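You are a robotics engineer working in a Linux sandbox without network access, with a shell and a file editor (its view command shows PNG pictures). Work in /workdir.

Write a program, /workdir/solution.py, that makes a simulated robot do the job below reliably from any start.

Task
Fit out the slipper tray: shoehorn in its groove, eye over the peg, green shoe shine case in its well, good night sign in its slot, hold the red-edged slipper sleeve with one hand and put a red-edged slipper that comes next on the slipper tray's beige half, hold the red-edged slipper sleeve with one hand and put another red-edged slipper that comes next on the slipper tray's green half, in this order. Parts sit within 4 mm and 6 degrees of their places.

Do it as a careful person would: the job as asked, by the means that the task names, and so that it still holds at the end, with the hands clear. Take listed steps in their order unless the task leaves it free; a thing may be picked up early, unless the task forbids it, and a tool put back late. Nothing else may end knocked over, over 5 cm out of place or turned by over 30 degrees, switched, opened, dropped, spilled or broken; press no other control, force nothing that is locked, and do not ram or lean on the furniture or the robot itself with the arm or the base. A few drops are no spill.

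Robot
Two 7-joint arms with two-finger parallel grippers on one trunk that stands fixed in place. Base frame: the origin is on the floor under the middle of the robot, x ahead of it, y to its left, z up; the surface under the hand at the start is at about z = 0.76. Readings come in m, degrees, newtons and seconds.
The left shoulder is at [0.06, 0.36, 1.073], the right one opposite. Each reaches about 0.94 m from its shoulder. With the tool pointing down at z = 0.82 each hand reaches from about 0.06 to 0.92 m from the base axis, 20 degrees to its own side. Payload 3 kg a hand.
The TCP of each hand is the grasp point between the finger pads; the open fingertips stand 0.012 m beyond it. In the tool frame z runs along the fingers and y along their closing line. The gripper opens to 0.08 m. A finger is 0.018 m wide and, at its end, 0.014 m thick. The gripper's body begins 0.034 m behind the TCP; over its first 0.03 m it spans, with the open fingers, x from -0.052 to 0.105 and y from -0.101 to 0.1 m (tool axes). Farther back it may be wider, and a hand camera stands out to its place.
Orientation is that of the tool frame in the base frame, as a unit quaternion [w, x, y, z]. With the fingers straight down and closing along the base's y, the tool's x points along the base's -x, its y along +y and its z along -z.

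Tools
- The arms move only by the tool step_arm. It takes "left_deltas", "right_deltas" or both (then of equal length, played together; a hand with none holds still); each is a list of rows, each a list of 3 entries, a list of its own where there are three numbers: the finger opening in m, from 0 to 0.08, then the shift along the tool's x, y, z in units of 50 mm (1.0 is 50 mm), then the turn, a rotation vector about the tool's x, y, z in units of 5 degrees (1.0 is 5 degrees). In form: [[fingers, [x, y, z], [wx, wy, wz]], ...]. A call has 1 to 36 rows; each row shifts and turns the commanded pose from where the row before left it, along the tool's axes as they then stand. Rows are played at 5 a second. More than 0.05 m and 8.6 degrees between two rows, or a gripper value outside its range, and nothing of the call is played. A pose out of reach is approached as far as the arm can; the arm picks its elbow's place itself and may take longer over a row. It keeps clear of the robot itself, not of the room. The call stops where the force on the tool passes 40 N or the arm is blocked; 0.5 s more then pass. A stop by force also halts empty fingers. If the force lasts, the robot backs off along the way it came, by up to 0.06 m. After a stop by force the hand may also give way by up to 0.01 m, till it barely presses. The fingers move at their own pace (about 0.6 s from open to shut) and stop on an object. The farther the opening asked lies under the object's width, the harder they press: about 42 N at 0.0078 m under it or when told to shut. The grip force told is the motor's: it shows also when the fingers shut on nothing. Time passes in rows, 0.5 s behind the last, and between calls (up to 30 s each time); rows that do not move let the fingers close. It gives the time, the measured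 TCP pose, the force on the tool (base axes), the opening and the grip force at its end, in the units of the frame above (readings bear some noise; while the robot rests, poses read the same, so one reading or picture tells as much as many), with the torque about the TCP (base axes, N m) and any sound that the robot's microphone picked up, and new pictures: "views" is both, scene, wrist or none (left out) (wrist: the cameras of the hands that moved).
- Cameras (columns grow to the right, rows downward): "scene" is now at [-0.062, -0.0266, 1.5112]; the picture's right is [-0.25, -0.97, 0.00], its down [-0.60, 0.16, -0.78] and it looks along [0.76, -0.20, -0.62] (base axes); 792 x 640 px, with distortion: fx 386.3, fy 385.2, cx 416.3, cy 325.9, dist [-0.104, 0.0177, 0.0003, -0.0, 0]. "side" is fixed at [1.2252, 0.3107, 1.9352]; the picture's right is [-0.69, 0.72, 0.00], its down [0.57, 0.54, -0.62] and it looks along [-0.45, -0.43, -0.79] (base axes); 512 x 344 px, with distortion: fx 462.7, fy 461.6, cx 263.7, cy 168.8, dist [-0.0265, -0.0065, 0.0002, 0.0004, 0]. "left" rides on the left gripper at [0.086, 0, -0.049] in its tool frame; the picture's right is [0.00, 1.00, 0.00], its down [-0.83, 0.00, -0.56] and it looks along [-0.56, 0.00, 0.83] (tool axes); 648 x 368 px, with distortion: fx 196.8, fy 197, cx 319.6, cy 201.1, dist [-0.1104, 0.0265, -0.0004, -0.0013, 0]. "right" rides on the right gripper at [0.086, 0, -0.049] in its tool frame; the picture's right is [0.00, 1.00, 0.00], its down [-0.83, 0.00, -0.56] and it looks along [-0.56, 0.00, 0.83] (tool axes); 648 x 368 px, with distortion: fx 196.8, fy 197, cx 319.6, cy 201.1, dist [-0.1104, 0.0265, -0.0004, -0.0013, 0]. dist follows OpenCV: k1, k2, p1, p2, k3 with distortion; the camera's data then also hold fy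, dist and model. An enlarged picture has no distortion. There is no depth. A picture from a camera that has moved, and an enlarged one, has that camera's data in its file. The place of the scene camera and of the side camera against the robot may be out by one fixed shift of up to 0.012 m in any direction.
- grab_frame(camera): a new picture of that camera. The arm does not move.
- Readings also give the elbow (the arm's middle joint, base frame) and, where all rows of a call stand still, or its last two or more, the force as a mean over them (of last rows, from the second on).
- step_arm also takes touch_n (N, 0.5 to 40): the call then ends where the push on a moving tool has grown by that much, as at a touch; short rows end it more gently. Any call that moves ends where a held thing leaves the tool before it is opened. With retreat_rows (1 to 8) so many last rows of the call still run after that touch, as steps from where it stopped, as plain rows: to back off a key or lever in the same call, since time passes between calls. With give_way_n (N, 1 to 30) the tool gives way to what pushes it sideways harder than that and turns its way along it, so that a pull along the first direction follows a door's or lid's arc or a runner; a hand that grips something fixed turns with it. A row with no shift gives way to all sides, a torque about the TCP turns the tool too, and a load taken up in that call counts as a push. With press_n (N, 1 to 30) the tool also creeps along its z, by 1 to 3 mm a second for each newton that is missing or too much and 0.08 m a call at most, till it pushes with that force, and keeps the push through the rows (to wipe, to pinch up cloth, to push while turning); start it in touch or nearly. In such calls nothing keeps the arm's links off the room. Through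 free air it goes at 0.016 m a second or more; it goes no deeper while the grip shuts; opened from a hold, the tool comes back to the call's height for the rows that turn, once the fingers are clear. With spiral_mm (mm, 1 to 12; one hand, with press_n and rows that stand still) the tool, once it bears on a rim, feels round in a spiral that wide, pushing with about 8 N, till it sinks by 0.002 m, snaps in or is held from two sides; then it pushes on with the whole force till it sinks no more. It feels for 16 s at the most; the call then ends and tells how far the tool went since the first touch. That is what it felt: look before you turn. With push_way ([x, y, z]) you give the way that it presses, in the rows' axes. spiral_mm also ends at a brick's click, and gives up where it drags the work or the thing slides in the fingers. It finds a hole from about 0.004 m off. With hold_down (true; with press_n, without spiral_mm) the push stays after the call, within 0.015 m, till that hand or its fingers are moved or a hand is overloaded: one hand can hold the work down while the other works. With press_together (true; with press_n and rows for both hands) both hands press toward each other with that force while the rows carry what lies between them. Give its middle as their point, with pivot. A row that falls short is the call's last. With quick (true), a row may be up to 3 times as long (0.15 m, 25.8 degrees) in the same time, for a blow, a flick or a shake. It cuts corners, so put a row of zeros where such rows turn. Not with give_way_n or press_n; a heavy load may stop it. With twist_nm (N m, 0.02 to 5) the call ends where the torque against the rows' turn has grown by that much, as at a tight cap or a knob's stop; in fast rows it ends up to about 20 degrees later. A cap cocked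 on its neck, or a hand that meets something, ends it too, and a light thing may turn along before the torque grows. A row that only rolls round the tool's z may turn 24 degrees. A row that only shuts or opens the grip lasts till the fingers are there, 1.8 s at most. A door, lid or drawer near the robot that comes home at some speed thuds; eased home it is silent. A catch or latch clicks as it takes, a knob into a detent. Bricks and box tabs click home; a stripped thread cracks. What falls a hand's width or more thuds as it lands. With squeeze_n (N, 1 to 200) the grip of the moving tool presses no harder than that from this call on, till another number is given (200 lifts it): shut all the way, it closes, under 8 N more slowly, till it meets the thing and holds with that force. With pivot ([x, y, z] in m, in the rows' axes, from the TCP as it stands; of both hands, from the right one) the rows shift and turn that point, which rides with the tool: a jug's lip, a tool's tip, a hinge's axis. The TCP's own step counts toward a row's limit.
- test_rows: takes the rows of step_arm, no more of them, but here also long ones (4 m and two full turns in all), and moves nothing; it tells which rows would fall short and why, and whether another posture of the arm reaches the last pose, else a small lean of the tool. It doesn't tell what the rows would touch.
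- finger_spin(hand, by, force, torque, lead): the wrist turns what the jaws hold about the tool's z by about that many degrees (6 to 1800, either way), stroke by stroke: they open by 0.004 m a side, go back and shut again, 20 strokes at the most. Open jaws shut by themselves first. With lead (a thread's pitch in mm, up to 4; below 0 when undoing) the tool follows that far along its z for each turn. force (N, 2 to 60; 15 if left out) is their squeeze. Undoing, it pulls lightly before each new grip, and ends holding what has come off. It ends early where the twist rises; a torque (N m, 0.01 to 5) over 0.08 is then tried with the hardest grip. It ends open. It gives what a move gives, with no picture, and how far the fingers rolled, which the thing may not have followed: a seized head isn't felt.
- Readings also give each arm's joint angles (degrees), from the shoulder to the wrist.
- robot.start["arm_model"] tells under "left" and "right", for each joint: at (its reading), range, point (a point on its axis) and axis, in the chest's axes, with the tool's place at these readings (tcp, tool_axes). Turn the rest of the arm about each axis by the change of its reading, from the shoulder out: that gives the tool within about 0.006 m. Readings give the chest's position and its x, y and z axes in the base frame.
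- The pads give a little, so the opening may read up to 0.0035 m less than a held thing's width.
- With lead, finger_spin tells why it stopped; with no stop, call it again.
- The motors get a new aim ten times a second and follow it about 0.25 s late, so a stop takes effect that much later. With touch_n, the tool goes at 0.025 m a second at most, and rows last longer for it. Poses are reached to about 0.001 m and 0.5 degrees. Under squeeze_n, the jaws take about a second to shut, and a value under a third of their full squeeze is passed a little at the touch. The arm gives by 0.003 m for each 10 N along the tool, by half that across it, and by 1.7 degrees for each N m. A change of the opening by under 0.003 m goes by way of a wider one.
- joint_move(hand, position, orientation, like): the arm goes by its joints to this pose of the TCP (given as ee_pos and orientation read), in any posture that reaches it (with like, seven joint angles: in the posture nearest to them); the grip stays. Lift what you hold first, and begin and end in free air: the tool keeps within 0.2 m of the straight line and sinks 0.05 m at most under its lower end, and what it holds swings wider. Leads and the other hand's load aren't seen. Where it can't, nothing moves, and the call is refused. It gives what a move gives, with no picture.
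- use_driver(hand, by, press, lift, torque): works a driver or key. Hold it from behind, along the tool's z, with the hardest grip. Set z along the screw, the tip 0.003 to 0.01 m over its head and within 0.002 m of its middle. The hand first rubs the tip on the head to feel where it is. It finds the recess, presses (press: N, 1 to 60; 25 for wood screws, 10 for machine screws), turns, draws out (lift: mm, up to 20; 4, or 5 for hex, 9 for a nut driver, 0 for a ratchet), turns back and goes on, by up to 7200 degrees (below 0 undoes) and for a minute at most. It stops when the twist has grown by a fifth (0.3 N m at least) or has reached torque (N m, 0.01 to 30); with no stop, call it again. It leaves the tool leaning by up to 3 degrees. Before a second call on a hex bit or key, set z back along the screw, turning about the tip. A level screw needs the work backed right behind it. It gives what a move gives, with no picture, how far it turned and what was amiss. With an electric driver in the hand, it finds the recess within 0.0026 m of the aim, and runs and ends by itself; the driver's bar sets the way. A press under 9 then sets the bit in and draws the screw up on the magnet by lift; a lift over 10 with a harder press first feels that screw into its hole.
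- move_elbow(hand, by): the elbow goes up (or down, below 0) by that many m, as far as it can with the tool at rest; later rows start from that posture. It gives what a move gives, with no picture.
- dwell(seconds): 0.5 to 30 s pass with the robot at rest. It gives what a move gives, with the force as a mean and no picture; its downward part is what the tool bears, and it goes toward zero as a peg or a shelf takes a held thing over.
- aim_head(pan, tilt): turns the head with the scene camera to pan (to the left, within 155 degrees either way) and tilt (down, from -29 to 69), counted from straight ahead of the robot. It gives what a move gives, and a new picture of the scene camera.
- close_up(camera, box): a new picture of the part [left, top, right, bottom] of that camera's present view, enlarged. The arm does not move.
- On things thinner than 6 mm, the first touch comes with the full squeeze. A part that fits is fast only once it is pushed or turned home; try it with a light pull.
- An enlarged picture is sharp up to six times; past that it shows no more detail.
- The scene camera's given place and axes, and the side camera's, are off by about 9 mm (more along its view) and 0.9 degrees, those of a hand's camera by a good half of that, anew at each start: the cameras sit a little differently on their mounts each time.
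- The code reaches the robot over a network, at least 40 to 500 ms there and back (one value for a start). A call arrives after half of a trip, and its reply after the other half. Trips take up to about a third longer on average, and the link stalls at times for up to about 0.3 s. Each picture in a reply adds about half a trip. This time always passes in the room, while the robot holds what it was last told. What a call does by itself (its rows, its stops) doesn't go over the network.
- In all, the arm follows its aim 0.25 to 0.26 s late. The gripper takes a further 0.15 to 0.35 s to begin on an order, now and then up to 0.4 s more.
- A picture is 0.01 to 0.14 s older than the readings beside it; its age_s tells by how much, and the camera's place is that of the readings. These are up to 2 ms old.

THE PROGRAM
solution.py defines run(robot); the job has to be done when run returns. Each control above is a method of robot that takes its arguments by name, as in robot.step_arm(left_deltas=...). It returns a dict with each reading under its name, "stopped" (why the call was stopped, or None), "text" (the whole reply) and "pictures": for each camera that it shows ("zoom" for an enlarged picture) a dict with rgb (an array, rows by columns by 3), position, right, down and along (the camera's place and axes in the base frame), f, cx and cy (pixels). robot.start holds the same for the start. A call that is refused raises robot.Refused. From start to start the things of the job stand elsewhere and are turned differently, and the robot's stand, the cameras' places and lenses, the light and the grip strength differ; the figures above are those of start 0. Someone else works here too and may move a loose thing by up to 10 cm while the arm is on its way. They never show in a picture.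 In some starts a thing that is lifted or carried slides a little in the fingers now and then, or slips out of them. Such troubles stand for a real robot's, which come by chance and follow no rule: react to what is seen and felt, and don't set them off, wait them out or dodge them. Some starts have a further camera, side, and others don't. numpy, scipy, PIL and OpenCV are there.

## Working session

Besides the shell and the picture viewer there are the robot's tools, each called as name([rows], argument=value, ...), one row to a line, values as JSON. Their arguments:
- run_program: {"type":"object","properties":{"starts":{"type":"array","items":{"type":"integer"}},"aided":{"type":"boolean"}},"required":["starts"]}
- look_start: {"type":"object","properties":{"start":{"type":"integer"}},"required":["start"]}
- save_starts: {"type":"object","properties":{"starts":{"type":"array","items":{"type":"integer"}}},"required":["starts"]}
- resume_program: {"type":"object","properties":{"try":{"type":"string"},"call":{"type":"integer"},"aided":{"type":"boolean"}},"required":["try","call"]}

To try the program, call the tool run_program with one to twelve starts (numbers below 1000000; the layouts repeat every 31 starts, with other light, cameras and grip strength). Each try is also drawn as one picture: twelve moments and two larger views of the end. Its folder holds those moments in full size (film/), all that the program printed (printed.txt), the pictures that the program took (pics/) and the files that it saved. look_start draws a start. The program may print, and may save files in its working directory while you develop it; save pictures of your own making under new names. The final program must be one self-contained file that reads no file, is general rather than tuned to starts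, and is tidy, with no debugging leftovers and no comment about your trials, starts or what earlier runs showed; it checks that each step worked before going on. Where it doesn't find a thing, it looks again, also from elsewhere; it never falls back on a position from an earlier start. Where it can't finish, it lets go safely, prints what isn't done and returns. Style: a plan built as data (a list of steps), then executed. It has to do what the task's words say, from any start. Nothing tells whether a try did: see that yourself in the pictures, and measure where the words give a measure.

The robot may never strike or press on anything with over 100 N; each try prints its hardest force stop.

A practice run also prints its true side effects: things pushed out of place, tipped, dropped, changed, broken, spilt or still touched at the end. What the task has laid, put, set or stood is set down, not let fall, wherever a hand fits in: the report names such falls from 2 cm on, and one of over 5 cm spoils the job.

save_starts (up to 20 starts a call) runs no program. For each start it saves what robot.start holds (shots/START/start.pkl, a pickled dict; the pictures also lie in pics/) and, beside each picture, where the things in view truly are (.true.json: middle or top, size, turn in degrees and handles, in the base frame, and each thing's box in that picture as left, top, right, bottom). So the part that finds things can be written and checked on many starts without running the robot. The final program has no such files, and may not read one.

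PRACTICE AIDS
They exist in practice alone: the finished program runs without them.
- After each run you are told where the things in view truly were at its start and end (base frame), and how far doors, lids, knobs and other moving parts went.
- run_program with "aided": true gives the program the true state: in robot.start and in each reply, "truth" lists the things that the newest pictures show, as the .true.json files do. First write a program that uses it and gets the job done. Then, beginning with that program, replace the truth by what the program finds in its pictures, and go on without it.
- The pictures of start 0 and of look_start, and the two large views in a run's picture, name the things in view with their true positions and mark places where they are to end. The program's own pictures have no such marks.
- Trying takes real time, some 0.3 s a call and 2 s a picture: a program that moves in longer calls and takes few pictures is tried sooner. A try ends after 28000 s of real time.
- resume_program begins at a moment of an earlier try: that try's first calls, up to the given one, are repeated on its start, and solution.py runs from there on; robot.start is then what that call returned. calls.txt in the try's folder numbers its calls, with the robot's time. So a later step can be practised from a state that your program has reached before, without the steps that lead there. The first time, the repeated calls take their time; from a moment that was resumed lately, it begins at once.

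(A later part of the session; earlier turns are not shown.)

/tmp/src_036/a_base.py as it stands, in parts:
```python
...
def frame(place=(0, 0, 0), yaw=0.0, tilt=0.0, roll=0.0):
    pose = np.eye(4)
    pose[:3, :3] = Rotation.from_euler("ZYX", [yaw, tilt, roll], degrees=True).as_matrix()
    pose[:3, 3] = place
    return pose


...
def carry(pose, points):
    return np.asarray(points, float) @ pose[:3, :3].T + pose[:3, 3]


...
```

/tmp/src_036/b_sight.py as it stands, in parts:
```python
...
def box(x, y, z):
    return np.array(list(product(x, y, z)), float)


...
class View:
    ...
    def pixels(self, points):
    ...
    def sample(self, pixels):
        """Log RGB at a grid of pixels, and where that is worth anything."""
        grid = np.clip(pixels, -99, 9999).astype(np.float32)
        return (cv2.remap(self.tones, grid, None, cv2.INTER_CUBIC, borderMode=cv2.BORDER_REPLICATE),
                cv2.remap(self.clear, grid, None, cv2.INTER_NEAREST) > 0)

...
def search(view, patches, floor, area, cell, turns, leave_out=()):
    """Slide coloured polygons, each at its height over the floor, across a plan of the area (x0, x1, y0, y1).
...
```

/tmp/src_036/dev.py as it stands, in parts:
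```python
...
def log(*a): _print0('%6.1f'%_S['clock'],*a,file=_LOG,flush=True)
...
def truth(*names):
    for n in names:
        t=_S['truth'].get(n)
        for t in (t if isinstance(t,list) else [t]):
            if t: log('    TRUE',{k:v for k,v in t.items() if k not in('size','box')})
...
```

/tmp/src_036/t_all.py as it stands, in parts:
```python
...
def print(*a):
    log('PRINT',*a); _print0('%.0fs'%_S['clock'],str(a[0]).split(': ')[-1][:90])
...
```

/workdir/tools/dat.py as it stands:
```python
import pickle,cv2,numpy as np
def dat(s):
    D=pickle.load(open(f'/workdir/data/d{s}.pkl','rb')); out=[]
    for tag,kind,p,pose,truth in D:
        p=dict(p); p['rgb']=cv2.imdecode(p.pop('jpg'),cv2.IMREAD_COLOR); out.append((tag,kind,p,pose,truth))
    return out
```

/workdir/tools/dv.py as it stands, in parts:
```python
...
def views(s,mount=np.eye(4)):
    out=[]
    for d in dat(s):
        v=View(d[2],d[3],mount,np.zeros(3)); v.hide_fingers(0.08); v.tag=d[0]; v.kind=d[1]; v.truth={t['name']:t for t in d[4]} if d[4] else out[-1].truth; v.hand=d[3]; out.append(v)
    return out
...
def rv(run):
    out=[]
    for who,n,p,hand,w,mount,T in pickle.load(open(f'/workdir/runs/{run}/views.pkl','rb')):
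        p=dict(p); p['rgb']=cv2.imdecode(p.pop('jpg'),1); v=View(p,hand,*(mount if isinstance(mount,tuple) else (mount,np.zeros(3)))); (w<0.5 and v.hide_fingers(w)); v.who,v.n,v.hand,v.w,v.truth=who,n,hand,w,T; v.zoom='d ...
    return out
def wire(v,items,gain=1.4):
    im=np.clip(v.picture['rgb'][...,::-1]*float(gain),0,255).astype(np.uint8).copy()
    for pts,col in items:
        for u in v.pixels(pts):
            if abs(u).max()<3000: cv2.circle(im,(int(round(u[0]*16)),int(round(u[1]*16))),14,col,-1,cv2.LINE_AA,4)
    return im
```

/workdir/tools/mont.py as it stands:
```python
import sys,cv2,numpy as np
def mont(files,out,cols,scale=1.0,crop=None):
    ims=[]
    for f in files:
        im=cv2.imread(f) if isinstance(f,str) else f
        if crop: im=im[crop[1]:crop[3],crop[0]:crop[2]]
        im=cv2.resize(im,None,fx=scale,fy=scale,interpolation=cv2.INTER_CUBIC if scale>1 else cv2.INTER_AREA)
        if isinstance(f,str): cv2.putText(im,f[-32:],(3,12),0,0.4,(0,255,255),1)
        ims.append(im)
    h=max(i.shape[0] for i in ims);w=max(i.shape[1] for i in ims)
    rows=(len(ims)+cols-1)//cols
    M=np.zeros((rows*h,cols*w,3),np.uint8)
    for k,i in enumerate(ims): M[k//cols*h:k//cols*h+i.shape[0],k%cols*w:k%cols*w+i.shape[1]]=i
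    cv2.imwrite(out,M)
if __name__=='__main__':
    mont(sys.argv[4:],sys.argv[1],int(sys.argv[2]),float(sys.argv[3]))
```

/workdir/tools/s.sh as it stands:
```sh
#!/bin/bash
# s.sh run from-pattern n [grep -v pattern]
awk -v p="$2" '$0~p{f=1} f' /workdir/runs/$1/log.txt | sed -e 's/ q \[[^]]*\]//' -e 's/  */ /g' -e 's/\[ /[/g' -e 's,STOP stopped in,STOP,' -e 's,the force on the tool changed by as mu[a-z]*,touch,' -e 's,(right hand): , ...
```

View /workdir/view/a.png

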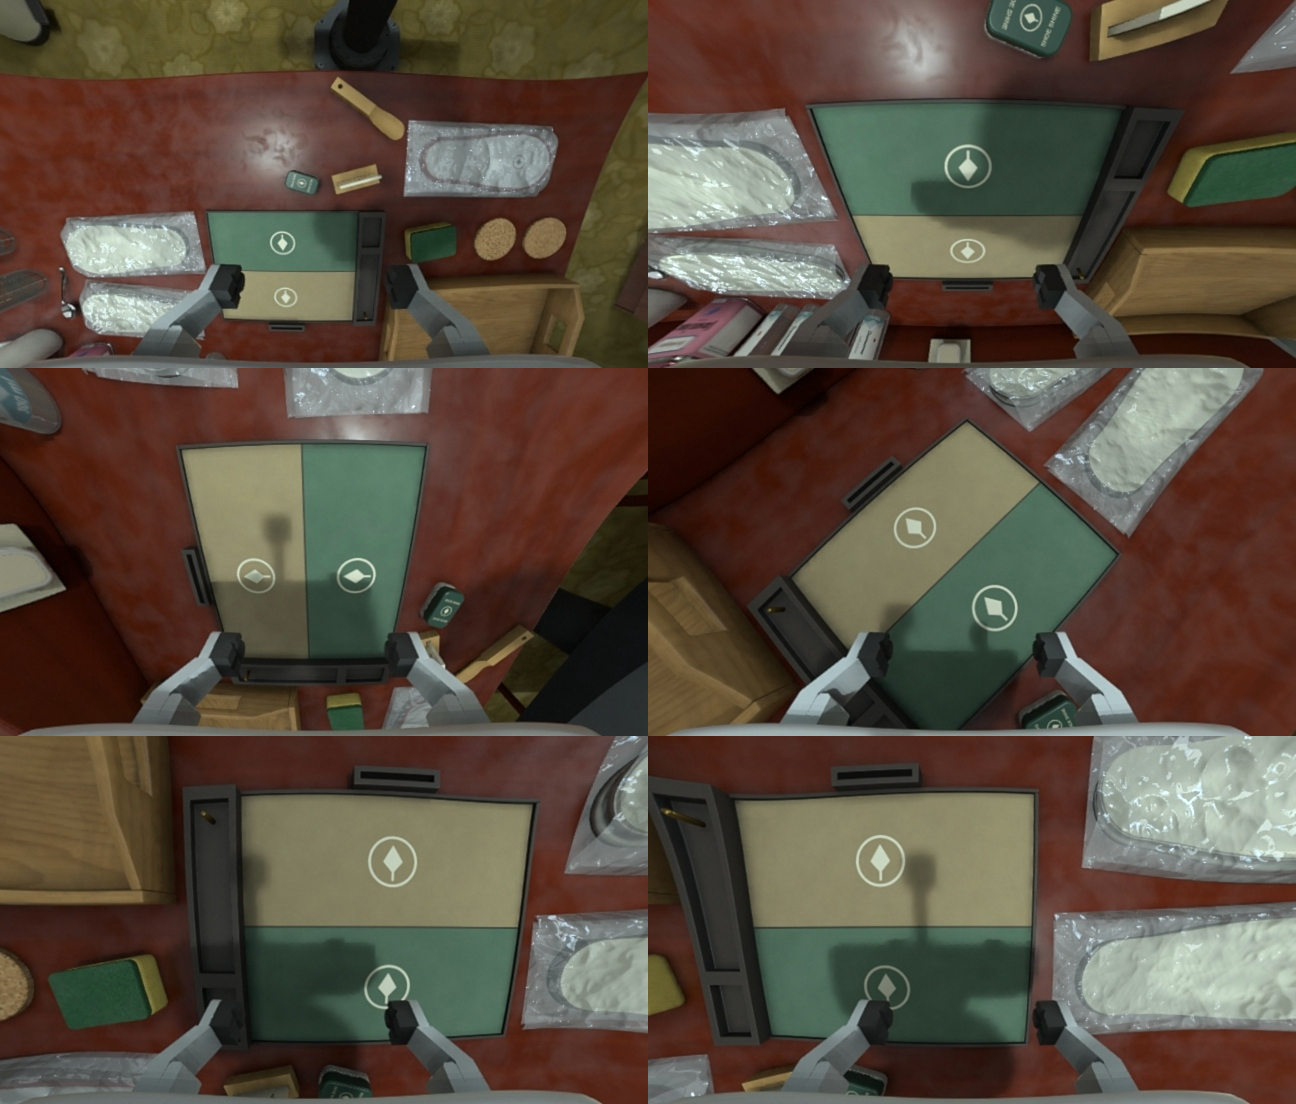

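```bash
cd /workdir && cat > tools/t33.py <<'E'
from dv import *
import re
rows=[];seen=set()
for d in sorted(glob.glob('/workdir/runs/0[2-3]*'))[::-1]:
    s=int(d.split('start')[1])
    if s in seen or not os.path.exists(d+'/views.pkl'): continue
    try: V=rv(os.path.basename(d))
    except Exception as e: continue
    V=[v for v in V if not v.zoom][:3]
    m=re.search(r'spot slipper tray \[([^]]*)\]',open(d+'/log.txt').read())
    if not m or V[0].who!='survey': continue
    seen.add(s); x=np.array(m.group(1).split(),float); T=frame(x[:3]/1e3,x[5]); v=V[0]
    def tone(P):
        t,_=v.sample(v.pixels(P)[None]); t=t[0]; return np.median(np.c_[t[:,1]-t[:,0],t[:,1]-t[:,2],t[:,1]],0)
    be=tone(carry(T,box(np.linspace(0.02,0.1,5),np.r_[-0.08,-0.06,-0.04,0.04,0.06,0.08],(0.005,)))); gr=tone(carry(T,box(-np.linspace(0.02,0.1,5),np.r_[-0.08,-0.06,-0.04,0.04,0.06,0.08],(0.005,))))
    t=v.tones; f=np.vstack([t[335:352,150:180].reshape(-1,3),t[335:352,455:480].reshape(-1,3)]); fi=np.median(np.c_[f[:,1]-f[:,0],f[:,1]-f[:,2],f[:,1]],0)
    rows.append(np.r_[s,be,gr,fi])
R=np.array(rows); np.save('/tmp/cast.npy',R); print(len(R)); print('mean',R.mean(0)[1:]); print('sd',R.std(0)[1:]); print('min',R.min(0)[1:]); print('max',R.max(0)[1:])
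print('beige-green sd',(R[:,1:3]-R[:,4:6]).std(0),'beige-finger',(R[:,1:3]-R[:,7:9]).mean(0),(R[:,1:3]-R[:,7:9]).std(0))
o=np.argsort(R[:,1]); print(R[o[[0,1,2,-3,-2,-1]]]); o=np.argsort(R[:,2]); print(R[o[[0,1,2,-3,-2,-1]]])
E
python3 tools/t33.py
```

```text
37
mean [-0.13  0.33  4.92  0.21  0.25  4.56 -0.03  0.1   4.33]
sd [0.03 0.02 0.11 0.03 0.02 0.25 0.04 0.03 0.22]
min [-0.18  0.26  4.52  0.14  0.18  4.18 -0.13  0.01  3.62]
max [-0.01  0.37  5.1   0.32  0.3   4.96  0.08  0.15  4.8 ]
beige-green sd [0.01 0.01] beige-finger [-0.09  0.23] [0.03 0.02]
[[42.   -0.18  0.36  4.65  0.14  0.29  4.86 -0.13  0.15  4.46]
 [14.   -0.17  0.36  4.81  0.17  0.29  4.18 -0.09  0.12  4.5 ]
 [ 3.   -0.16  0.37  4.91  0.17  0.3   4.3  -0.06  0.13  4.15]
 [34.   -0.08  0.31  4.98  0.25  0.22  4.4   0.02  0.08  4.28]
 [78.   -0.04  0.29  4.89  0.29  0.2   4.36  0.06  0.05  4.17]
 [83.   -0.01  0.26  5.01  0.32  0.18  4.83  0.08  0.01  4.4 ]]
[[83.   -0.01  0.26  5.01  0.32  0.18  4.83  0.08  0.01  4.4 ]
 [78.   -0.04  0.29  4.89  0.29  0.2   4.36  0.06  0.05  4.17]
 [19.   -0.08  0.3   4.93  0.27  0.23  4.26 -0.01  0.08  4.16]
 [42.   -0.18  0.36  4.65  0.14  0.29  4.86 -0.13  0.15  4.46]
 [14.   -0.17  0.36  4.81  0.17  0.29  4.18 -0.09  0.12  4.5 ]
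 [ 3.   -0.16  0.37  4.91  0.17  0.3   4.3  -0.06  0.13  4.15]]
```

```bash
cd /workdir && W=150 tools/s.sh 037_start67 "== put the shoe shine" 75 "fit > " | cut -c1-135 | head -64
```

```text
90.1 == put the shoe shine case in its well
94.5 #67 move<travel<locate r 14 [537.1 16.7 835.2 93.8 -0.4 -7. ] F [-1.0, -0.1, 0.2] w79.8/48.0 g0/0 
96.8 #71 move<travel<locate r 1 [535.5 25.1 835.1 93.9 -0.3 -6.9] F [-0.5, 0.1, -0.1] w79.8/48.0 g0/0 
98.0 #74 move<pick<fit_part r 1 [537.3 24.5 807. 94. 0.2 -7. ] F [0.0, -0.3, 0.0] w79.8/48.0 g0/0 
99.8 #75 feel<pick<fit_part r 6 [536.4 22.6 784.8 94. 0.2 -6.9] F [1.3, 0.4, -0.4] w79.8/48.0 g0/0 
101.7 #76 grip<pick<fit_part r 2 [536.5 22.5 784.8 94. 0.2 -6.9] F [-1.1, -0.3, -0.1] w79.8/34.1 g0/36 
102.9 #77 move<nudge<pick r 3 [536.3 23.7 800.7 94. 0.2 -6.9] F [-0.6, 0.4, 0.3] w79.8/34.1 g0/36 
106.5 #78 move<travel<lay_down r 15 [829.5 -250.8 842.4 179.6 -0.4 -7.2] F [1.1, -0.6, -2.0] w79.8/0.0 g0/28 STOP row 15 the held thing
106.5 PRINT put the shoe shine case in its well: the right arm did not arrive: stopped in row 15 the held thing left the tool; the comm
107.3 #79 move<regroup<carry_out r 1 [828.5 -250. 851.1 179.4 -0.3 -7.2] F [-0.1, 0.2, -0.1] w79.8/0.0 g0/28 
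109.0 #81 move<travel<locate r 3 [803. -219.8 841.4 171. 12.1 -0.1] F [-0.5, 0.4, -0.6] w79.8/47.8 g0/0 
111.8 #84 move<travel<examine r 3 [831.9 -255.8 850.2 171.1 12. -0.1] F [-0.9, -0.4, 0.4] w79.8/47.8 g0/0 
118.6 #88 move<travel<locate r 3 [752.2 -171.3 841.2 155.5 12.2 -0.1] F [-1.2, -0.8, 0.8] w79.8/47.8 g0/0 
121.8 #91 move<travel<examine r 3 [769.2 -212.9 850.7 155.5 12.2 -0.1] F [-0.3, 0.1, 0.2] w79.8/47.8 g0/0 
128.1 #95 move<travel<locate r 3 [829.9 -243.7 839.9 179.2 11.9 0. ] F [0.2, 0.4, -0.1] w79.8/47.8 g0/0 
131.0 #98 move<travel<examine r 3 [861.3 -274.7 849.8 179.1 12.1 -0.1] F [1.2, 0.5, 0.1] w79.8/47.8 g0/0 
137.2 #102 move<travel<locate r 6 [697.4 -122.1 839.5 140. 12.2 -0.3] F [0.7, -0.4, -0.7] w79.8/47.8 g0/0 
140.2 #105 move<travel<examine r 3 [702.7 -165. 848.7 140.4 12. -0.2] F [-0.7, 0.0, -0.3] w79.8/47.8 g0/0 
140.2 spot shoe shine case None
149.1 #108 move<travel<survey r 18 [661.7 -199.3 1054.9 -0.1 22.1 -0.1] F [0.2, -0.3, -0.2] w79.8/47.8 g0/0 
149.1 spot shoe shine case None
151.5 #110 move<travel<survey r 6 [613.9 -419.6 1055. 0.4 25.1 0.3] F [-0.2, 0.1, 0.3] w79.8/47.8 g0/0 
151.5 spot shoe shine case None
154.8 #112 move<travel<survey r 11 [573.2 29.6 1049.3 24.4 15.1 -0.4] F [-0.2, -0.3, -0.7] w79.8/47.8 g0/0 
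154.8 spot shoe shine case None
157.8 #114 move<travel<survey r 9 [601.1 -153.5 1054.3 90.4 25.1 0.2] F [0.8, 1.3, 0.0] w79.8/47.8 g0/0 
157.8 spot shoe shine case None
163.5 #116 move<travel<survey r 23 [600.7 65.7 1041.5 -90.5 42.1 -0.4] F [-0.8, 0.8, 0.2] w79.8/47.8 g0/0 
163.5 spot shoe shine case None
167.4 #118 move<travel<survey r 13 [721.7 -248.8 1025.2 0. -0.2 -0.2] F [-0.1, -1.0, 0.2] w79.8/47.8 g0/0 
167.4 spot shoe shine case None
167.4 PRINT put the shoe shine case in its well: the shoe shine case is nowhere to be seen
168.9 #120 move<regroup<carry_out r 1 [721.7 -248. 1025.7 0.2 -0.1 -0.1] F [0.0, -0.7, 0.3] w79.8/47.8 g0/0 
173.5 #122 move<travel<locate r 18 [699.6 -120.6 841.3 140.1 12. -0.2] F [-0.1, 0.5, 0.4] w79.8/47.8 g0/0 
176.5 #125 move<travel<examine r 3 [705.4 -164.3 850.6 140. 12. 0. ] F [-0.8, -0.3, 0.5] w79.8/47.8 g0/0 
176.5 spot shoe shine case None
186.0 #128 move<travel<survey r 18 [660.6 -200. 1055.8 -0.1 22.3 -0.4] F [0.3, -0.4, -0.3] w79.8/47.8 g0/0 
186.0 spot shoe shine case None
188.4 #130 move<travel<survey r 6 [617.5 -420.6 1054. 0.2 25. 0.3] F [-0.1, 0.4, 0.3] w79.8/47.8 g0/0 
188.4 spot shoe shine case None
191.8 #132 move<travel<survey r 11 [569.2 24.9 1046.8 24.9 14.9 -0.2] F [-0.2, 0.4, -0.1] w79.8/47.8 g0/0 
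191.8 spot shoe shine case None
194.7 #134 move<travel<survey r 9 [601.2 -152.8 1054.2 90.1 24.8 0.2] F [0.1, -1.4, -1.3] w79.8/47.8 g0/0 
194.7 spot shoe shine case None
200.5 #136 move<travel<survey r 23 [600. 66.9 1044. -90.4 42. -0.3] F [0.0, -0.3, -0.5] w79.8/47.8 g0/0 
200.5 spot shoe shine case None
204.3 #138 move<travel<survey r 13 [721.3 -249.2 1024.6 0.3 0.1 0. ] F [0.2, 0.9, -0.3] w79.8/47.8 g0/0 
204.3 spot shoe shine case None
204.3 PRINT put the shoe shine case in its well: the shoe shine case is nowhere to be seen
205.6 #140 move<regroup<carry_out r 1 [721.2 -249.6 1024.6 -0. 0.1 -0.1] F [0.7, -0.7, -0.2] w79.8/47.8 g0/0 
210.4 #142 move<travel<locate r 18 [698.7 -120.7 840.3 140.4 12. -0.3] F [-0.1, 0.3, -0.1] w79.8/47.8 g0/0 
213.4 #145 move<travel<examine r 3 [703.8 -166.6 849.8 140.1 11.9 -0.4] F [0.2, 0.0, -0.9] w79.8/47.8 g0/0 
213.4 spot shoe shine case None
222.7 #148 move<travel<survey r 18 [662.6 -198.7 1055.3 -0. 21.9 -0.2] F [0.7, 1.2, 0.8] w79.8/47.8 g0/0 
222.7 spot shoe shine case None
225.1 #150 move<travel<survey r 6 [615.3 -418.5 1055.6 0. 24.8 0.1] F [0.4, 0.3, 0.6] w79.8/47.8 g0/0 
225.1 spot shoe shine case None
228.5 #152 move<travel<survey r 11 [573.9 26.8 1048.1 24.9 14.9 0. ] F [0.7, -0.4, -0.3] w79.8/47.8 g0/0 
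228.5 spot shoe shine case None
231.5 #154 move<travel<survey r 9 [598.8 -153.1 1055.9 90.3 25. 0.1] F [0.0, 0.7, -0.3] w79.8/47.8 g0/0 
231.5 spot shoe shine case None
237.2 #156 move<travel<survey r 23 [600.6 65.9 1042.9 -90. 41.9 0.2] F [0.1, -0.1, 0.3] w79.8/47.8 g0/0 
237.2 spot shoe shine case None
241.0 #158 move<travel<survey r 13 [722. -249.2 1026.6 0.2 0.1 0.2] F [0.4, -1.0, 0.0] w79.8/47.8 g0/0 
```

```bash
cd /workdir && cat > tools/t31.py <<'E'
from dv import *
V=[v for v in rv('037_start67') if not v.zoom]
print([(v.n,v.who) for v in V][10:28])
ims=[wire(v,[],1.0) for v in V if v.n in(90,104,109,115)]
cv2.imwrite('view/a.png',np.vstack([np.hstack(ims[i:i+2]) for i in range(0,len(ims)-1,2)]))
E
python3 tools/t31.py
```

```text
[(33, 'locate'), (38, 'locate'), (50, 'locate'), (57, 'gauge'), (65, 'is_seated'), (69, 'locate'), (73, 'locate'), (83, 'locate'), (86, 'examine'), (90, 'locate'), (93, 'examine'), (97, 'locate'), (100, 'examine'), (104, 'locate'), (107, 'examine'), (109, 'survey'), (111, 'survey'), (113, 'survey')]
```

View /workdir/view/a.png

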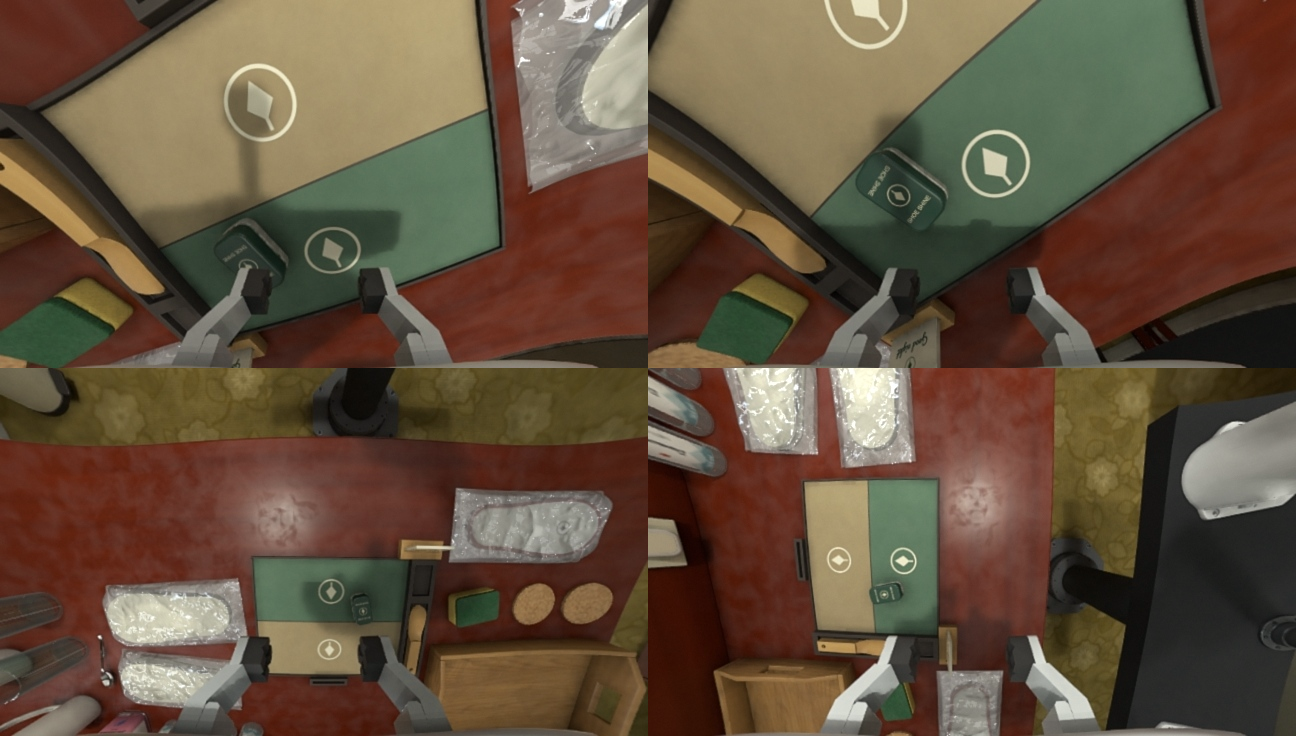

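```bash
cd /workdir && W=175 tools/s.sh 037_start78 "== put the good" 48 "xx" | cut -c1-165
```

```text
110.1 == put the good night sign in its slot
115.0 #76 move<travel<locate r 13 [637.9 8.7 854.3 175.5 40.6 0.2] F [0.3, -0.5, -0.1] w79.8/80.1 g0/0 
115.0 fit > #78 share 0.28 change [-7.1 -0. 0. 0. 9.1 0.9] at [630.3 9.2 764.9 0.4 9.1 -3.5]
115.0 fit > #78 share 0.24 change [-10.5 0. -0. 0. 11.9 1. ] at [631.8 9.1 764.2 0.2 6.9 -3.5]
115.0 fit > #78 share 0.17 change [-3.2 1.9 -0. -0. 5.2 1.1] at [629.6 11.1 765.4 0.4 10.2 -3.3]
115.0 fit > #78 share 0.16 change [4.9 -0.3 -0. -0. -5.8 -2.6] at [651.7 7.3 766.6 -0.4 -15.8 -7. ]
115.0 fit > #78 share 0.14 change [-0. -0.3 -0. -0. 0.6 0.1] at [627.8 9.1 765.7 0.4 10.6 -4.3]
115.0 fit > #78 share 0.94 change [8.3 -0.1 0.2 -0. -11.4 0.2] at [638.2 8.5 764.9 -0.4 -11.4 -4.2]
119.1 #80 move<travel<locate r 2 [631. 8.7 854.6 175.7 51.3 -0.1] F [0.5, 0.4, -0.2] w79.8/80.1 g0/0 
119.1 fit > #82 share 0.36 change [-1.3 5.9 -0. 0. 1.5 -0.1] at [626.4 15.3 763.8 0.1 1.5 -4.3]
119.1 fit > #82 share 0.78 change [6.3 -0.2 0.1 -0. -6.6 -0. ] at [638.3 8.4 764.7 -0.4 -11.6 -4.2]
121.3 #83 move<pick<fit_part r 1 [630.3 9. 841.9 175.7 51.3 -0.1] F [-0.4, -0.5, 0.6] w79.8/80.1 g0/0 
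124.2 #84 feel<pick<fit_part r 10 [630.3 9.2 803.1 175.7 51.3 -0.1] F [-1.1, 0.6, -0.1] w79.8/80.1 g0/0 
126.0 #85 grip<pick<fit_part r 2 [630.3 9.2 803.3 175.8 51.3 0. ] F [0.2, 0.1, 0.1] w79.8/69.7 g0/35 
127.4 #86 move<nudge<pick r 3 [630. 8.1 819.4 175.8 51.3 0. ] F [-0.2, 0.0, 0.1] w79.8/70.0 g0/1 
130.7 #87 move<travel<insert r 12 [920.1 -176.1 838.8 178.9 39.9 -0.3] F [-0.9, -1.2, -0.8] w79.8/69.2 g0/33 
130.7 fit > #89 share 0.92 change [-12.2 0. 8.8 0.1 -4.2 -0.1] at [916.4 -176. 824.3 171.3 -1.2 55.1]
130.7 fit fits #89 share 0.19 change [1.1 0.7 -0. -0. 0. 0.1] at [789.9 -172.9 759.9 -0. 0. -0.6]
130.7 fit fits #89 share 0.20 change [1.4 -3.3 -0. -0. 0. -0.3] at [790.1 -176.9 759.9 -0. 0. -1. ]
130.7 fit fits #89 share 0.94 change [0.7 5.1 -0.1 -0. 0. -3.8] at [819.6 -182.9 759.8 -0. 0. -7.6]
134.8 #90 move<shift_over<insert r 8 [951.9 -195.3 839.8 174.2 42.9 -0.1] F [0.6, 0.2, 0.4] w79.8/69.2 g0/33 
134.8 PRINT put the good night sign in its slot: the right arm did not arrive: out of reach
136.7 #91 move<shift_over<insert r 5 [952.5 -199.7 852.2 172.3 43.7 -0.1] F [0.0, 0.1, 0.7] w79.8/69.2 g0/33 
136.7 fit > #93 share 0.95 change [-0.1 -0.1 0.3 -0.1 0.2 0.1] at [952.6 -199.6 851.9 164.1 -11.1 66. ]
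136.7 fit fits #93 share 0.99 change [0.2 0.2 -0.1 -0. 0. -0. ] at [819.7 -182.8 759.8 -0. 0. -7.6]
139.3 #94 move<shift_over<insert r 5 [956.6 -200.6 851.4 172.6 43.9 0.1] F [-0.1, 1.1, -0.4] w79.8/69.2 g0/34 
139.3 PRINT put the good night sign in its slot: the right arm did not arrive: out of reach
140.9 #95 move<shift_over<insert r 4 [953.7 -201.2 853.3 172.1 43.9 0. ] F [0.7, -0.1, 0.0] w79.8/69.2 g0/34 
140.9 fit > #97 share 0.94 change [-0. 0.3 0.2 -0. -0.1 -0.3] at [953.7 -201.5 853.2 163.8 -11. 65.9]
140.9 fit fits #97 share 1.00 change [-0. 0.1 -0. -0. -0. -0. ] at [819.7 -182.6 759.9 -0. -0. -7.6]
143.5 #98 move<shift_over<insert r 5 [957. -202.4 853.7 172.1 43.9 0. ] F [0.0, -0.4, 0.1] w79.8/69.2 g0/34 
143.5 PRINT put the good night sign in its slot: the right arm did not arrive: out of reach
145.1 #99 move<shift_over<insert r 4 [952.6 -199.4 853.2 171.9 43.5 -0.5] F [0.7, 0.6, -1.0] w79.8/69.2 g0/34 
145.1 fit > #101 share 0.93 change [0.4 0. 0. -0.1 0.1 0.1] at [952.9 -199.4 853.5 164.4 -11.6 65.7]
145.1 fit fits #101 share 0.99 change [-0. -0. -0.1 -0. 0. 0. ] at [819.7 -182.6 759.8 -0. 0. -7.6]
147.7 #102 move<shift_over<insert r 6 [956.5 -199.7 853.9 171.9 43.6 -0.5] F [-0.1, 0.3, 0.5] w79.8/69.2 g0/34 
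147.7 PRINT put the good night sign in its slot: the right arm did not arrive: out of reach
149.3 #103 move<shift_over<insert r 4 [952.9 -201.1 852.9 172.6 43.9 -0. ] F [-0.1, 0.6, 0.2] w79.8/69.2 g0/34 
149.3 fit > #105 share 0.93 change [-0.1 -0. 0.3 0.1 -0.1 0.1] at [953. -201.1 852.6 164.2 -10.7 66. ]
149.3 fit fits #105 share 0.99 change [0.1 -0. -0. -0. -0. -0. ] at [819.8 -182.7 759.9 -0. -0. -7.6]
151.9 #106 move<shift_over<insert r 5 [956.7 -202.2 853.9 172.4 43.8 -0.1] F [-0.1, -0.1, 0.7] w79.8/69.2 g0/34 
151.9 PRINT put the good night sign in its slot: the right arm did not arrive: out of reach
153.5 #107 move<shift_over<insert r 4 [952.2 -200. 851.9 172.5 43.8 -0.2] F [0.2, 0.6, 0.2] w79.8/69.2 g0/33 
153.5 fit > #109 share 0.93 change [-0. 0. 0.1 0. -0. -0.1] at [952.2 -200. 851.8 164.3 -10.5 66. ]
153.5 fit fits #109 share 1.00 change [0.1 0. -0. -0. -0. -0. ] at [819.8 -182.7 759.9 -0. -0. -7.6]
156.1 #110 move<shift_over<insert r 5 [956.5 -200.8 851.8 172. 44. -0.1] F [-0.6, -0.7, -0.3] w79.8/69.2 g0/34 
156.1 PRINT put the good night sign in its slot: the right arm did not arrive: out of reach
157.8 #111 move<shift_over<insert r 4 [952. -200.6 853.9 172. 43.7 -0.2] F [-0.4, 0.0, 0.7] w79.8/69.2 g0/34 
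```

View /workdir/runs/037_start78/film.png

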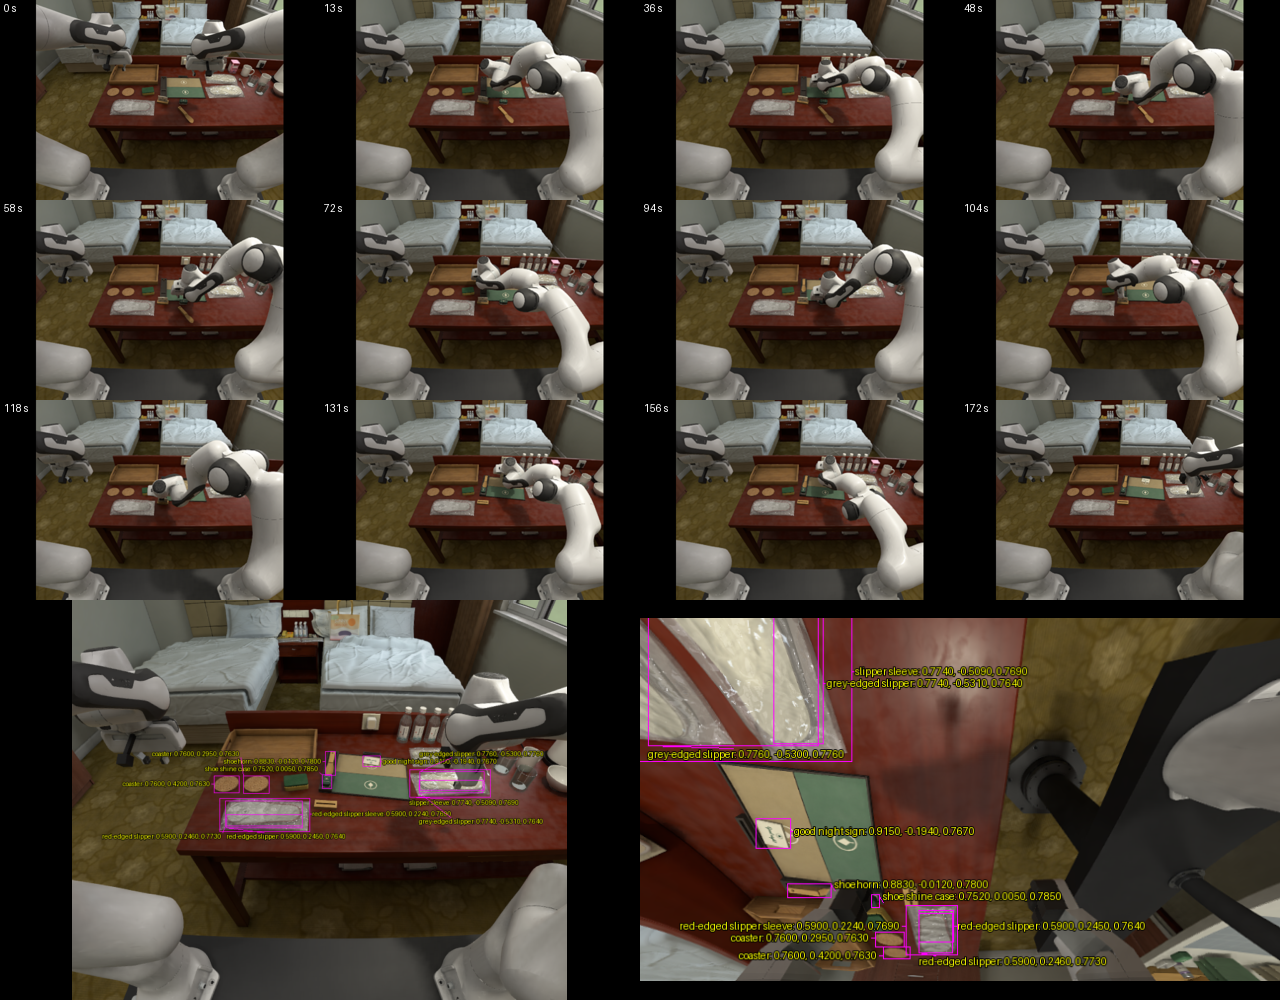

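```bash
cd /workdir && cat > tools/t31.py <<'E'
from dv import *
V=[v for v in rv('037_start78') if not v.zoom and 60<v.n<92]
for v in V:
    print(v.n,v.who,{k[-10:]:(t.get('centre') or t.get('top'),t['yaw'],t.get('tilt')) for k,t in v.truth.items() if k in('slipper tray','sign holder',"slipper tray's green half",'shoehorn')})
E
python3 tools/t31.py; W=150 tools/s.sh 037_start78 "== put the shoe shine" 22 "fit" | cut -c1-135;  grep -h "slipper tray middle" /dev/null; for r in runs/03[12]*; do grep -H "fit fits" $r/log.txt | awk '{print}' | grep -E "share 0\.[0-4]" | head -0; done
```

```text
66 gauge {'shoehorn': ([0.832, 0.003, 0.78], -91.0, 0), 'green half': ([0.724, -0.173, 0.765], -91.0, None), 'ign holder': ([0.637, 0.009, 0.767], -94.0, 0), 'ipper tray': ([0.798, -0.15, 0.775], -91.0, 0)}
74 is_seated {'shoehorn': ([0.832, 0.003, 0.78], -91.0, 0), 'green half': ([0.724, -0.173, 0.765], -91.0, None), 'ign holder': ([0.637, 0.009, 0.767], -94.0, 0), 'ipper tray': ([0.798, -0.15, 0.775], -91.0, 0)}
78 locate {'shoehorn': ([0.832, 0.003, 0.78], -91.0, 0), 'green half': ([0.724, -0.173, 0.765], -91.0, None), 'ign holder': ([0.637, 0.009, 0.767], -94.0, 0), 'ipper tray': ([0.798, -0.15, 0.775], -91.0, 0)}
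82 locate {'shoehorn': ([0.832, 0.003, 0.78], -91.0, 0), 'green half': ([0.724, -0.173, 0.765], -91.0, None), 'ign holder': ([0.637, 0.009, 0.767], -94.0, 0), 'ipper tray': ([0.798, -0.15, 0.775], -91.0, 0)}
89 gauge {'shoehorn': ([0.883, -0.012, 0.78], -97.0, 0), 'green half': ([0.755, -0.174, 0.765], -98.0, None), 'ign holder': ([0.637, 0.008, 0.767], -94.0, 0), 'ipper tray': ([0.832, -0.16, 0.775], -98.0, 0)}
83.5 == put the shoe shine case in its well
87.3 #57 move<travel<locate r 6 [636.7 -145.1 833.9 179. 12.2 -0.3] F [0.8, -0.2, 0.2] w79.8/74.0 g0/0 
94.9 #63 move<nudge<pick r 3 [637.2 -146. 799.7 179.1 11.9 -0.2] F [-0.2, -0.7, -1.2] w79.8/59.3 g0/34 
98.7 #64 move<travel<insert r 15 [698.8 45.5 822.5 89. 12. 0.1] F [-0.3, -0.1, -0.6] w79.8/59.0 g0/33 
102.3 #67 move<shift_over<insert r 8 [699.3 6.6 809.4 89.2 13.8 -0.3] F [0.1, 0.6, -0.4] w79.8/59.0 g0/33 
103.3 #68 move<nudge<trim r 1 [699.1 5.5 810.7 89.2 13.7 -0.2] F [0.9, -0.2, -0.4] w79.8/59.0 g0/33 
104.4 #69 move<nudge<trim r 1 [698.4 5.5 810.2 89.2 13.7 -0.2] F [0.0, 0.6, -0.5] w79.8/59.0 g0/33 
108.7 #71 grip<let_go<insert r 2 [698.1 5.9 800.8 89.1 14.2 -0.2] F [0.1, 0.7, 0.3] w79.8/68.3 g0/0 
110.1 #72 move<nudge<let_go r 3 [697.2 5.3 840.5 89.1 14.2 -0.2] F [-0.5, -0.3, 0.0] w79.8/68.3 g0/0 
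110.1 == put the good night sign in its slot
115.0 #76 move<travel<locate r 13 [637.9 8.7 854.3 175.5 40.6 0.2] F [0.3, -0.5, -0.1] w79.8/80.1 g0/0 
119.1 #80 move<travel<locate r 2 [631. 8.7 854.6 175.7 51.3 -0.1] F [0.5, 0.4, -0.2] w79.8/80.1 g0/0 
127.4 #86 move<nudge<pick r 3 [630. 8.1 819.4 175.8 51.3 0. ] F [-0.2, 0.0, 0.1] w79.8/70.0 g0/1 
130.7 #87 move<travel<insert r 12 [920.1 -176.1 838.8 178.9 39.9 -0.3] F [-0.9, -1.2, -0.8] w79.8/69.2 g0/33 
134.8 #90 move<shift_over<insert r 8 [951.9 -195.3 839.8 174.2 42.9 -0.1] F [0.6, 0.2, 0.4] w79.8/69.2 g0/33 
134.8 PRINT put the good night sign in its slot: the right arm did not arrive: out of reach
136.7 #91 move<shift_over<insert r 5 [952.5 -199.7 852.2 172.3 43.7 -0.1] F [0.0, 0.1, 0.7] w79.8/69.2 g0/33 
139.3 #94 move<shift_over<insert r 5 [956.6 -200.6 851.4 172.6 43.9 0.1] F [-0.1, 1.1, -0.4] w79.8/69.2 g0/34 
139.3 PRINT put the good night sign in its slot: the right arm did not arrive: out of reach
140.9 #95 move<shift_over<insert r 4 [953.7 -201.2 853.3 172.1 43.9 0. ] F [0.7, -0.1, 0.0] w79.8/69.2 g0/34 
143.5 #98 move<shift_over<insert r 5 [957. -202.4 853.7 172.1 43.9 0. ] F [0.0, -0.4, 0.1] w79.8/69.2 g0/34 
143.5 PRINT put the good night sign in its slot: the right arm did not arrive: out of reach
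```

```bash
cd /workdir && W=170 tools/s.sh 037_start80 "== hold the sleeve" 90 "fit >|SLEEVE|travel<find_heel" | cut -c1-150 | head -78
```

```text
132.0 == hold the sleeve and put a slipper on the beige half
141.3 #79 move<travel<find_sleeve r 35 [588.8 -3.2 959.8 -90.5 41.9 -0.2] F [-0.4, -0.5, -0.7] w80.0/0.0 g0/25 
141.3 spot slipper sleeve [589.8 -36.9 760. 0. -0. 89.8]
147.6 #81 move<hold_sleeve l 17 [593. 247.3 804.6 -90.2 0.2 -0.1] F [0.5, -0.3, 0.6] w30.1/0.0 g0/25 
150.4 #83 feel<pinch_film<hold_sleeve l 9 [590.5 247.5 790.6 -90.2 0.2 -0.1] F [-0.2, -1.1, 0.7] w30.1/0.0 g0/25 STOP row 6 (left hand): touch 
152.1 #84 press<pinch_film<hold_sleeve l 4 [590.7 247.5 790.3 -90.2 0.1 -0.1] F [-2.1, 0.3, 5.1] w30.1/0.0 g1/25 
159.1 #85 press<pinch_film<hold_sleeve l 6 [591. 247.6 790.2 -90.3 -0.2 0.2] F [0.0, -0.3, 6.4] w1.8/0.0 g3/25 
162.0 #86 move<hold_sleeve l 10 [590.7 315.5 869.7 -90.4 0.4 -0.4] F [0.1, -0.5, 0.4] w1.9/0.0 g3/24 
163.7 -- find_heel heel [590.3 81.2 763.5 0. 0. 86.7]
163.7 SLIP heel [591. 82.5 765. ] toe [590. 322.5 819.5] yaw 90.2 roll 0
163.7 SLIP heel [592. 82. 771.] toe [590. 321. 827.] yaw 90.5 roll 0
163.7 redness [3. 3. 3. 5. 3. 3.]
163.7 -- is_bare False heel [590.3 81.2 763.5 0. 0. 86.7]
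167.1 #90 move<drag_heel r 3 [589.3 7.8 781.6 -90.4 30.1 0.1] F [-0.3, 0.1, 0.5] w1.9/0.0 g3/25 
170.8 #91 move<drag_heel r 14 [589.7 93.8 792.5 -90.5 30. 0. ] F [0.2, -0.2, 0.0] w1.9/0.0 g3/25 
172.6 #92 feel<drag_heel r 13 [589.7 94.3 789. -90.4 30.1 0.1] F [-0.8, 0.1, 1.1] w2.0/0.0 g2/25 STOP row 4 touch 
174.3 #93 press<drag_heel r 4 [589.9 94.8 787. -90.3 30.2 0.1] F [0.2, 0.9, 5.2] w2.0/0.0 g3/25 
176.8 #94 press<drag_heel r 14 [589.8 61.6 787.2 -90.3 30.1 -0. ] F [-0.4, 0.1, 2.2] w1.0/0.0 g0/25 STOP row 7 (left hand): the held thing left the to
178.3 #95 move<nudge<drag_heel r 3 [590. 53.6 806.4 -90.4 30. -0.1] F [-0.9, 0.3, 0.1] w1.0/0.0 g0/25 
180.2 -- find_heel heel [591.7 45.6 763.5 0. 0. 90. ]
180.2 SLIP heel [592. 45. 771.] toe [590. 291. 775.5] yaw 90.5 roll -2
180.2 SLIP heel [591.5 45. 763. ] toe [590. 291. 765.] yaw 90.3 roll 0
180.2 redness [4. 3. 4. 2. 4. 3.]
180.2 -- is_bare False heel [591.7 45.6 763.5 0. 0. 90. ]
183.6 #99 move<drag_heel r 3 [589.6 -19.5 796.7 -90.4 30. -0.1] F [-1.0, -1.3, -0.2] w1.0/0.0 g0/25 
186.5 #100 move<drag_heel r 10 [591.3 58. 799.2 -90.3 29.9 -0.2] F [0.2, -0.2, 0.2] w1.0/0.0 g0/24 
188.8 #101 feel<drag_heel r 13 [592.6 58. 787.4 -90.3 30.1 -0. ] F [0.1, 0.8, 0.7] w1.0/0.0 g0/24 STOP row 7 touch 
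190.5 #102 press<drag_heel r 4 [592.9 58.3 786.9 -90.3 30. 0.1] F [-1.0, -1.2, 6.2] w1.0/0.0 g0/25 
193.0 #103 press<drag_heel r 8 [592.9 11. 786.8 -90.2 30.1 0.2] F [-0.3, 1.2, 7.7] w1.0/0.0 g0/25 
194.5 #104 move<nudge<drag_heel r 3 [592.2 0. 804.1 -90.3 30.1 0.2] F [0.1, -0.5, 0.7] w1.0/0.0 g0/25 
196.2 -- find_heel heel [592. -4. 763.4 0. 0. 90.5]
196.2 SLIP heel [591.5 -4. 771. ] toe [590. 242.5 775.5] yaw 90.3 roll -2
196.2 SLIP heel [591. -4. 763.] toe [590. 242. 765.] yaw 90.2 roll 0
196.2 redness [3. 4. 4. 3. 4. 3.]
196.2 -- is_bare False heel [592. -4. 763.4 0. 0. 90.5]
199.6 #108 move<drag_heel r 3 [591.5 -70.8 797.8 -90.4 30.2 -0.1] F [-0.5, 0.0, -1.1] w1.0/0.0 g0/25 
202.5 #109 move<drag_heel r 10 [590.9 10.3 795.1 -90.4 30. -0.1] F [0.0, -0.5, -0.8] w1.0/0.0 g0/25 
204.8 #110 feel<drag_heel r 13 [592.7 10.2 787.3 -90.3 30.2 -0.1] F [0.0, 0.1, 0.9] w1.0/0.0 g0/25 STOP row 7 touch 
206.5 #111 press<drag_heel r 4 [593. 10.2 786.8 -90.2 30.1 0. ] F [-0.4, -0.4, 6.7] w1.0/0.0 g0/25 
208.2 #112 press<drag_heel r 4 [592.9 -8.9 786.8 -90.2 30.2 0.1] F [-0.1, 1.3, 4.9] w1.0/0.0 g0/25 
209.7 #113 move<nudge<drag_heel r 3 [591.5 -20.2 802.5 -90.4 30.1 -0.2] F [-0.9, 0.5, 0.1] w1.0/0.0 g0/24 
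211.3 -- find_heel heel [592.8 -24.4 763.4 0. 0. 90.6]
211.3 SLIP heel [592. -24. 771.] toe [590.5 222. 775.5] yaw 90.3 roll -2
211.3 SLIP heel [592. -24. 763.] toe [590.5 222. 765. ] yaw 90.3 roll 0
211.3 redness [3. 3. 4. 4. 3. 3.]
211.3 -- is_bare False heel [592.8 -24.4 763.4 0. 0. 90.6]
214.7 #117 move<drag_heel r 3 [592.8 -92.4 797.4 -90.3 30.3 0.1] F [-0.2, -0.8, 0.1] w1.0/0.0 g0/25 
217.6 #118 move<drag_heel r 10 [590.7 -11.2 799.8 -90.4 30.3 -0. ] F [-0.5, -0.4, -0.9] w1.0/0.0 g0/25 
220.3 #119 feel<drag_heel r 13 [591.5 -12.5 787.4 -90.2 30.3 0. ] F [0.1, 0.3, 1.5] w1.0/0.0 g0/25 STOP row 9 touch 
222.0 #120 press<drag_heel r 4 [591.9 -12.8 786.9 -90.2 30.3 0.2] F [-0.2, 1.5, 7.0] w1.0/0.0 g0/24 
223.7 #121 press<drag_heel r 4 [591.7 -31.9 786.8 -90.2 30.4 0.2] F [1.1, 1.5, 6.1] w1.0/0.0 g0/25 
225.2 #122 move<nudge<drag_heel r 3 [590.9 -43.5 803.3 -90.4 30.3 -0. ] F [-0.1, 0.5, 0.4] w1.0/0.0 g0/24 
225.2 PRINT beige half: the heel does not come out of the sleeve
226.7 #123 move<regroup<carry_out r 3 [590.9 -42.8 847.7 -90.4 30.3 -0. ] F [-0.8, 0.7, -0.5] w1.0/0.0 g0/25 
228.2 -- find_heel heel [593.2 -45.7 763.4 0. 0. 91.9]
228.2 SLIP heel [592. -45. 771.] toe [591. 200.5 775.5] yaw 90.2 roll -2
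228.2 SLIP heel [592. -45.5 763. ] toe [591. 200.5 765. ] yaw 90.2 roll 0
228.2 redness [3. 4. 4. 4. 4. 3.]
228.2 -- is_bare True heel [593.2 -45.7 763.4 0. 0. 91.9]
235.8 #127 move<travel<pinch_heel r 24 [592.8 -50.9 823.3 91.9 0.1 0.1] F [-0.8, 0.1, -0.6] w1.0/79.5 g0/0 
235.8 fit pinch_heel #129 share 0.89 change [0. 0.7 4.1 -1.8 -0.8 -1.1] at [592.5 -45.7 767.5 -0.7 -2.1 90.8]
238.3 #130 move<pinch_heel r 2 [592.2 -51.7 788.8 91.3 0.2 0.2] F [-1.3, 0.3, -0.2] w1.0/79.5 g0/0 
239.4 #131 move<nudge<trim r 1 [592.7 -51.1 790.2 91.3 0.2 0.2] F [0.3, -0.6, -0.4] w1.0/79.5 g0/0 
241.9 #132 feel<pinch_heel r 8 [593.4 -52.3 779.3 91.3 0.2 0.2] F [0.0, -1.0, 0.7] w1.0/79.5 g0/0 
243.4 #133 move<pinch_heel r 3 [592.6 -41.9 779.5 90.8 0.1 0.2] F [0.5, 0.4, 0.6] w1.0/79.5 g0/0 
248.5 #134 grip<pinch_heel r 4 [592.7 -42.1 779.6 90.6 0.1 0.1] F [0.1, -0.1, 0.6] w1.0/1.6 g0/21 
248.5 PRINT beige half: the fingers did not close on the heel
250.2 #135 grip<regroup<carry_out r 3 [592.7 -42.1 779.6 90.6 0.1 0.1] F [0.3, 0.9, -0.1] w1.0/15.6 g0/0 
252.0 #136 move<regroup<carry_out r 4 [592.6 -39.6 850.9 90.6 0.1 0.1] F [-0.1, -0.6, 0.1] w1.0/15.6 g0/0 
257.8 -- find_heel heel [577.3 -15.2 763.4 0. 0. 92.4]
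257.8 SLIP heel [578. -15.5 770. ] toe [564.5 230. 774.5] yaw 93.1 roll -2
257.8 SLIP heel [567. -26.5 763. ] toe [578. 219. 765.] yaw 87.4 roll 0
257.8 redness [4. 6. 4. 8. 3. 9.]
257.8 -- is_bare False heel [577.3 -15.2 763.4 0. 0. 92.4]
261.0 #140 move<drag_heel r 3 [579.1 -79. 798.9 -90. 30.2 0.1] F [0.3, -0.4, 0.4] w1.0/0.1 g0/16 
264.0 #141 move<drag_heel r 10 [577.3 -0.1 796.8 -90. 30.2 0.1] F [0.0, 0.1, 0.1] w1.0/0.1 g0/15 
266.2 #142 feel<drag_heel r 13 [576.8 -0.6 787.9 -90. 30.2 0. ] F [0.5, -0.7, 0.9] w1.0/0.1 g0/15 STOP row 6 touch 
267.9 #143 press<drag_heel r 4 [576.7 -0.6 787.4 -89.9 30.2 0.2] F [-0.2, -0.9, 5.6] w1.0/0.1 g0/15 
```

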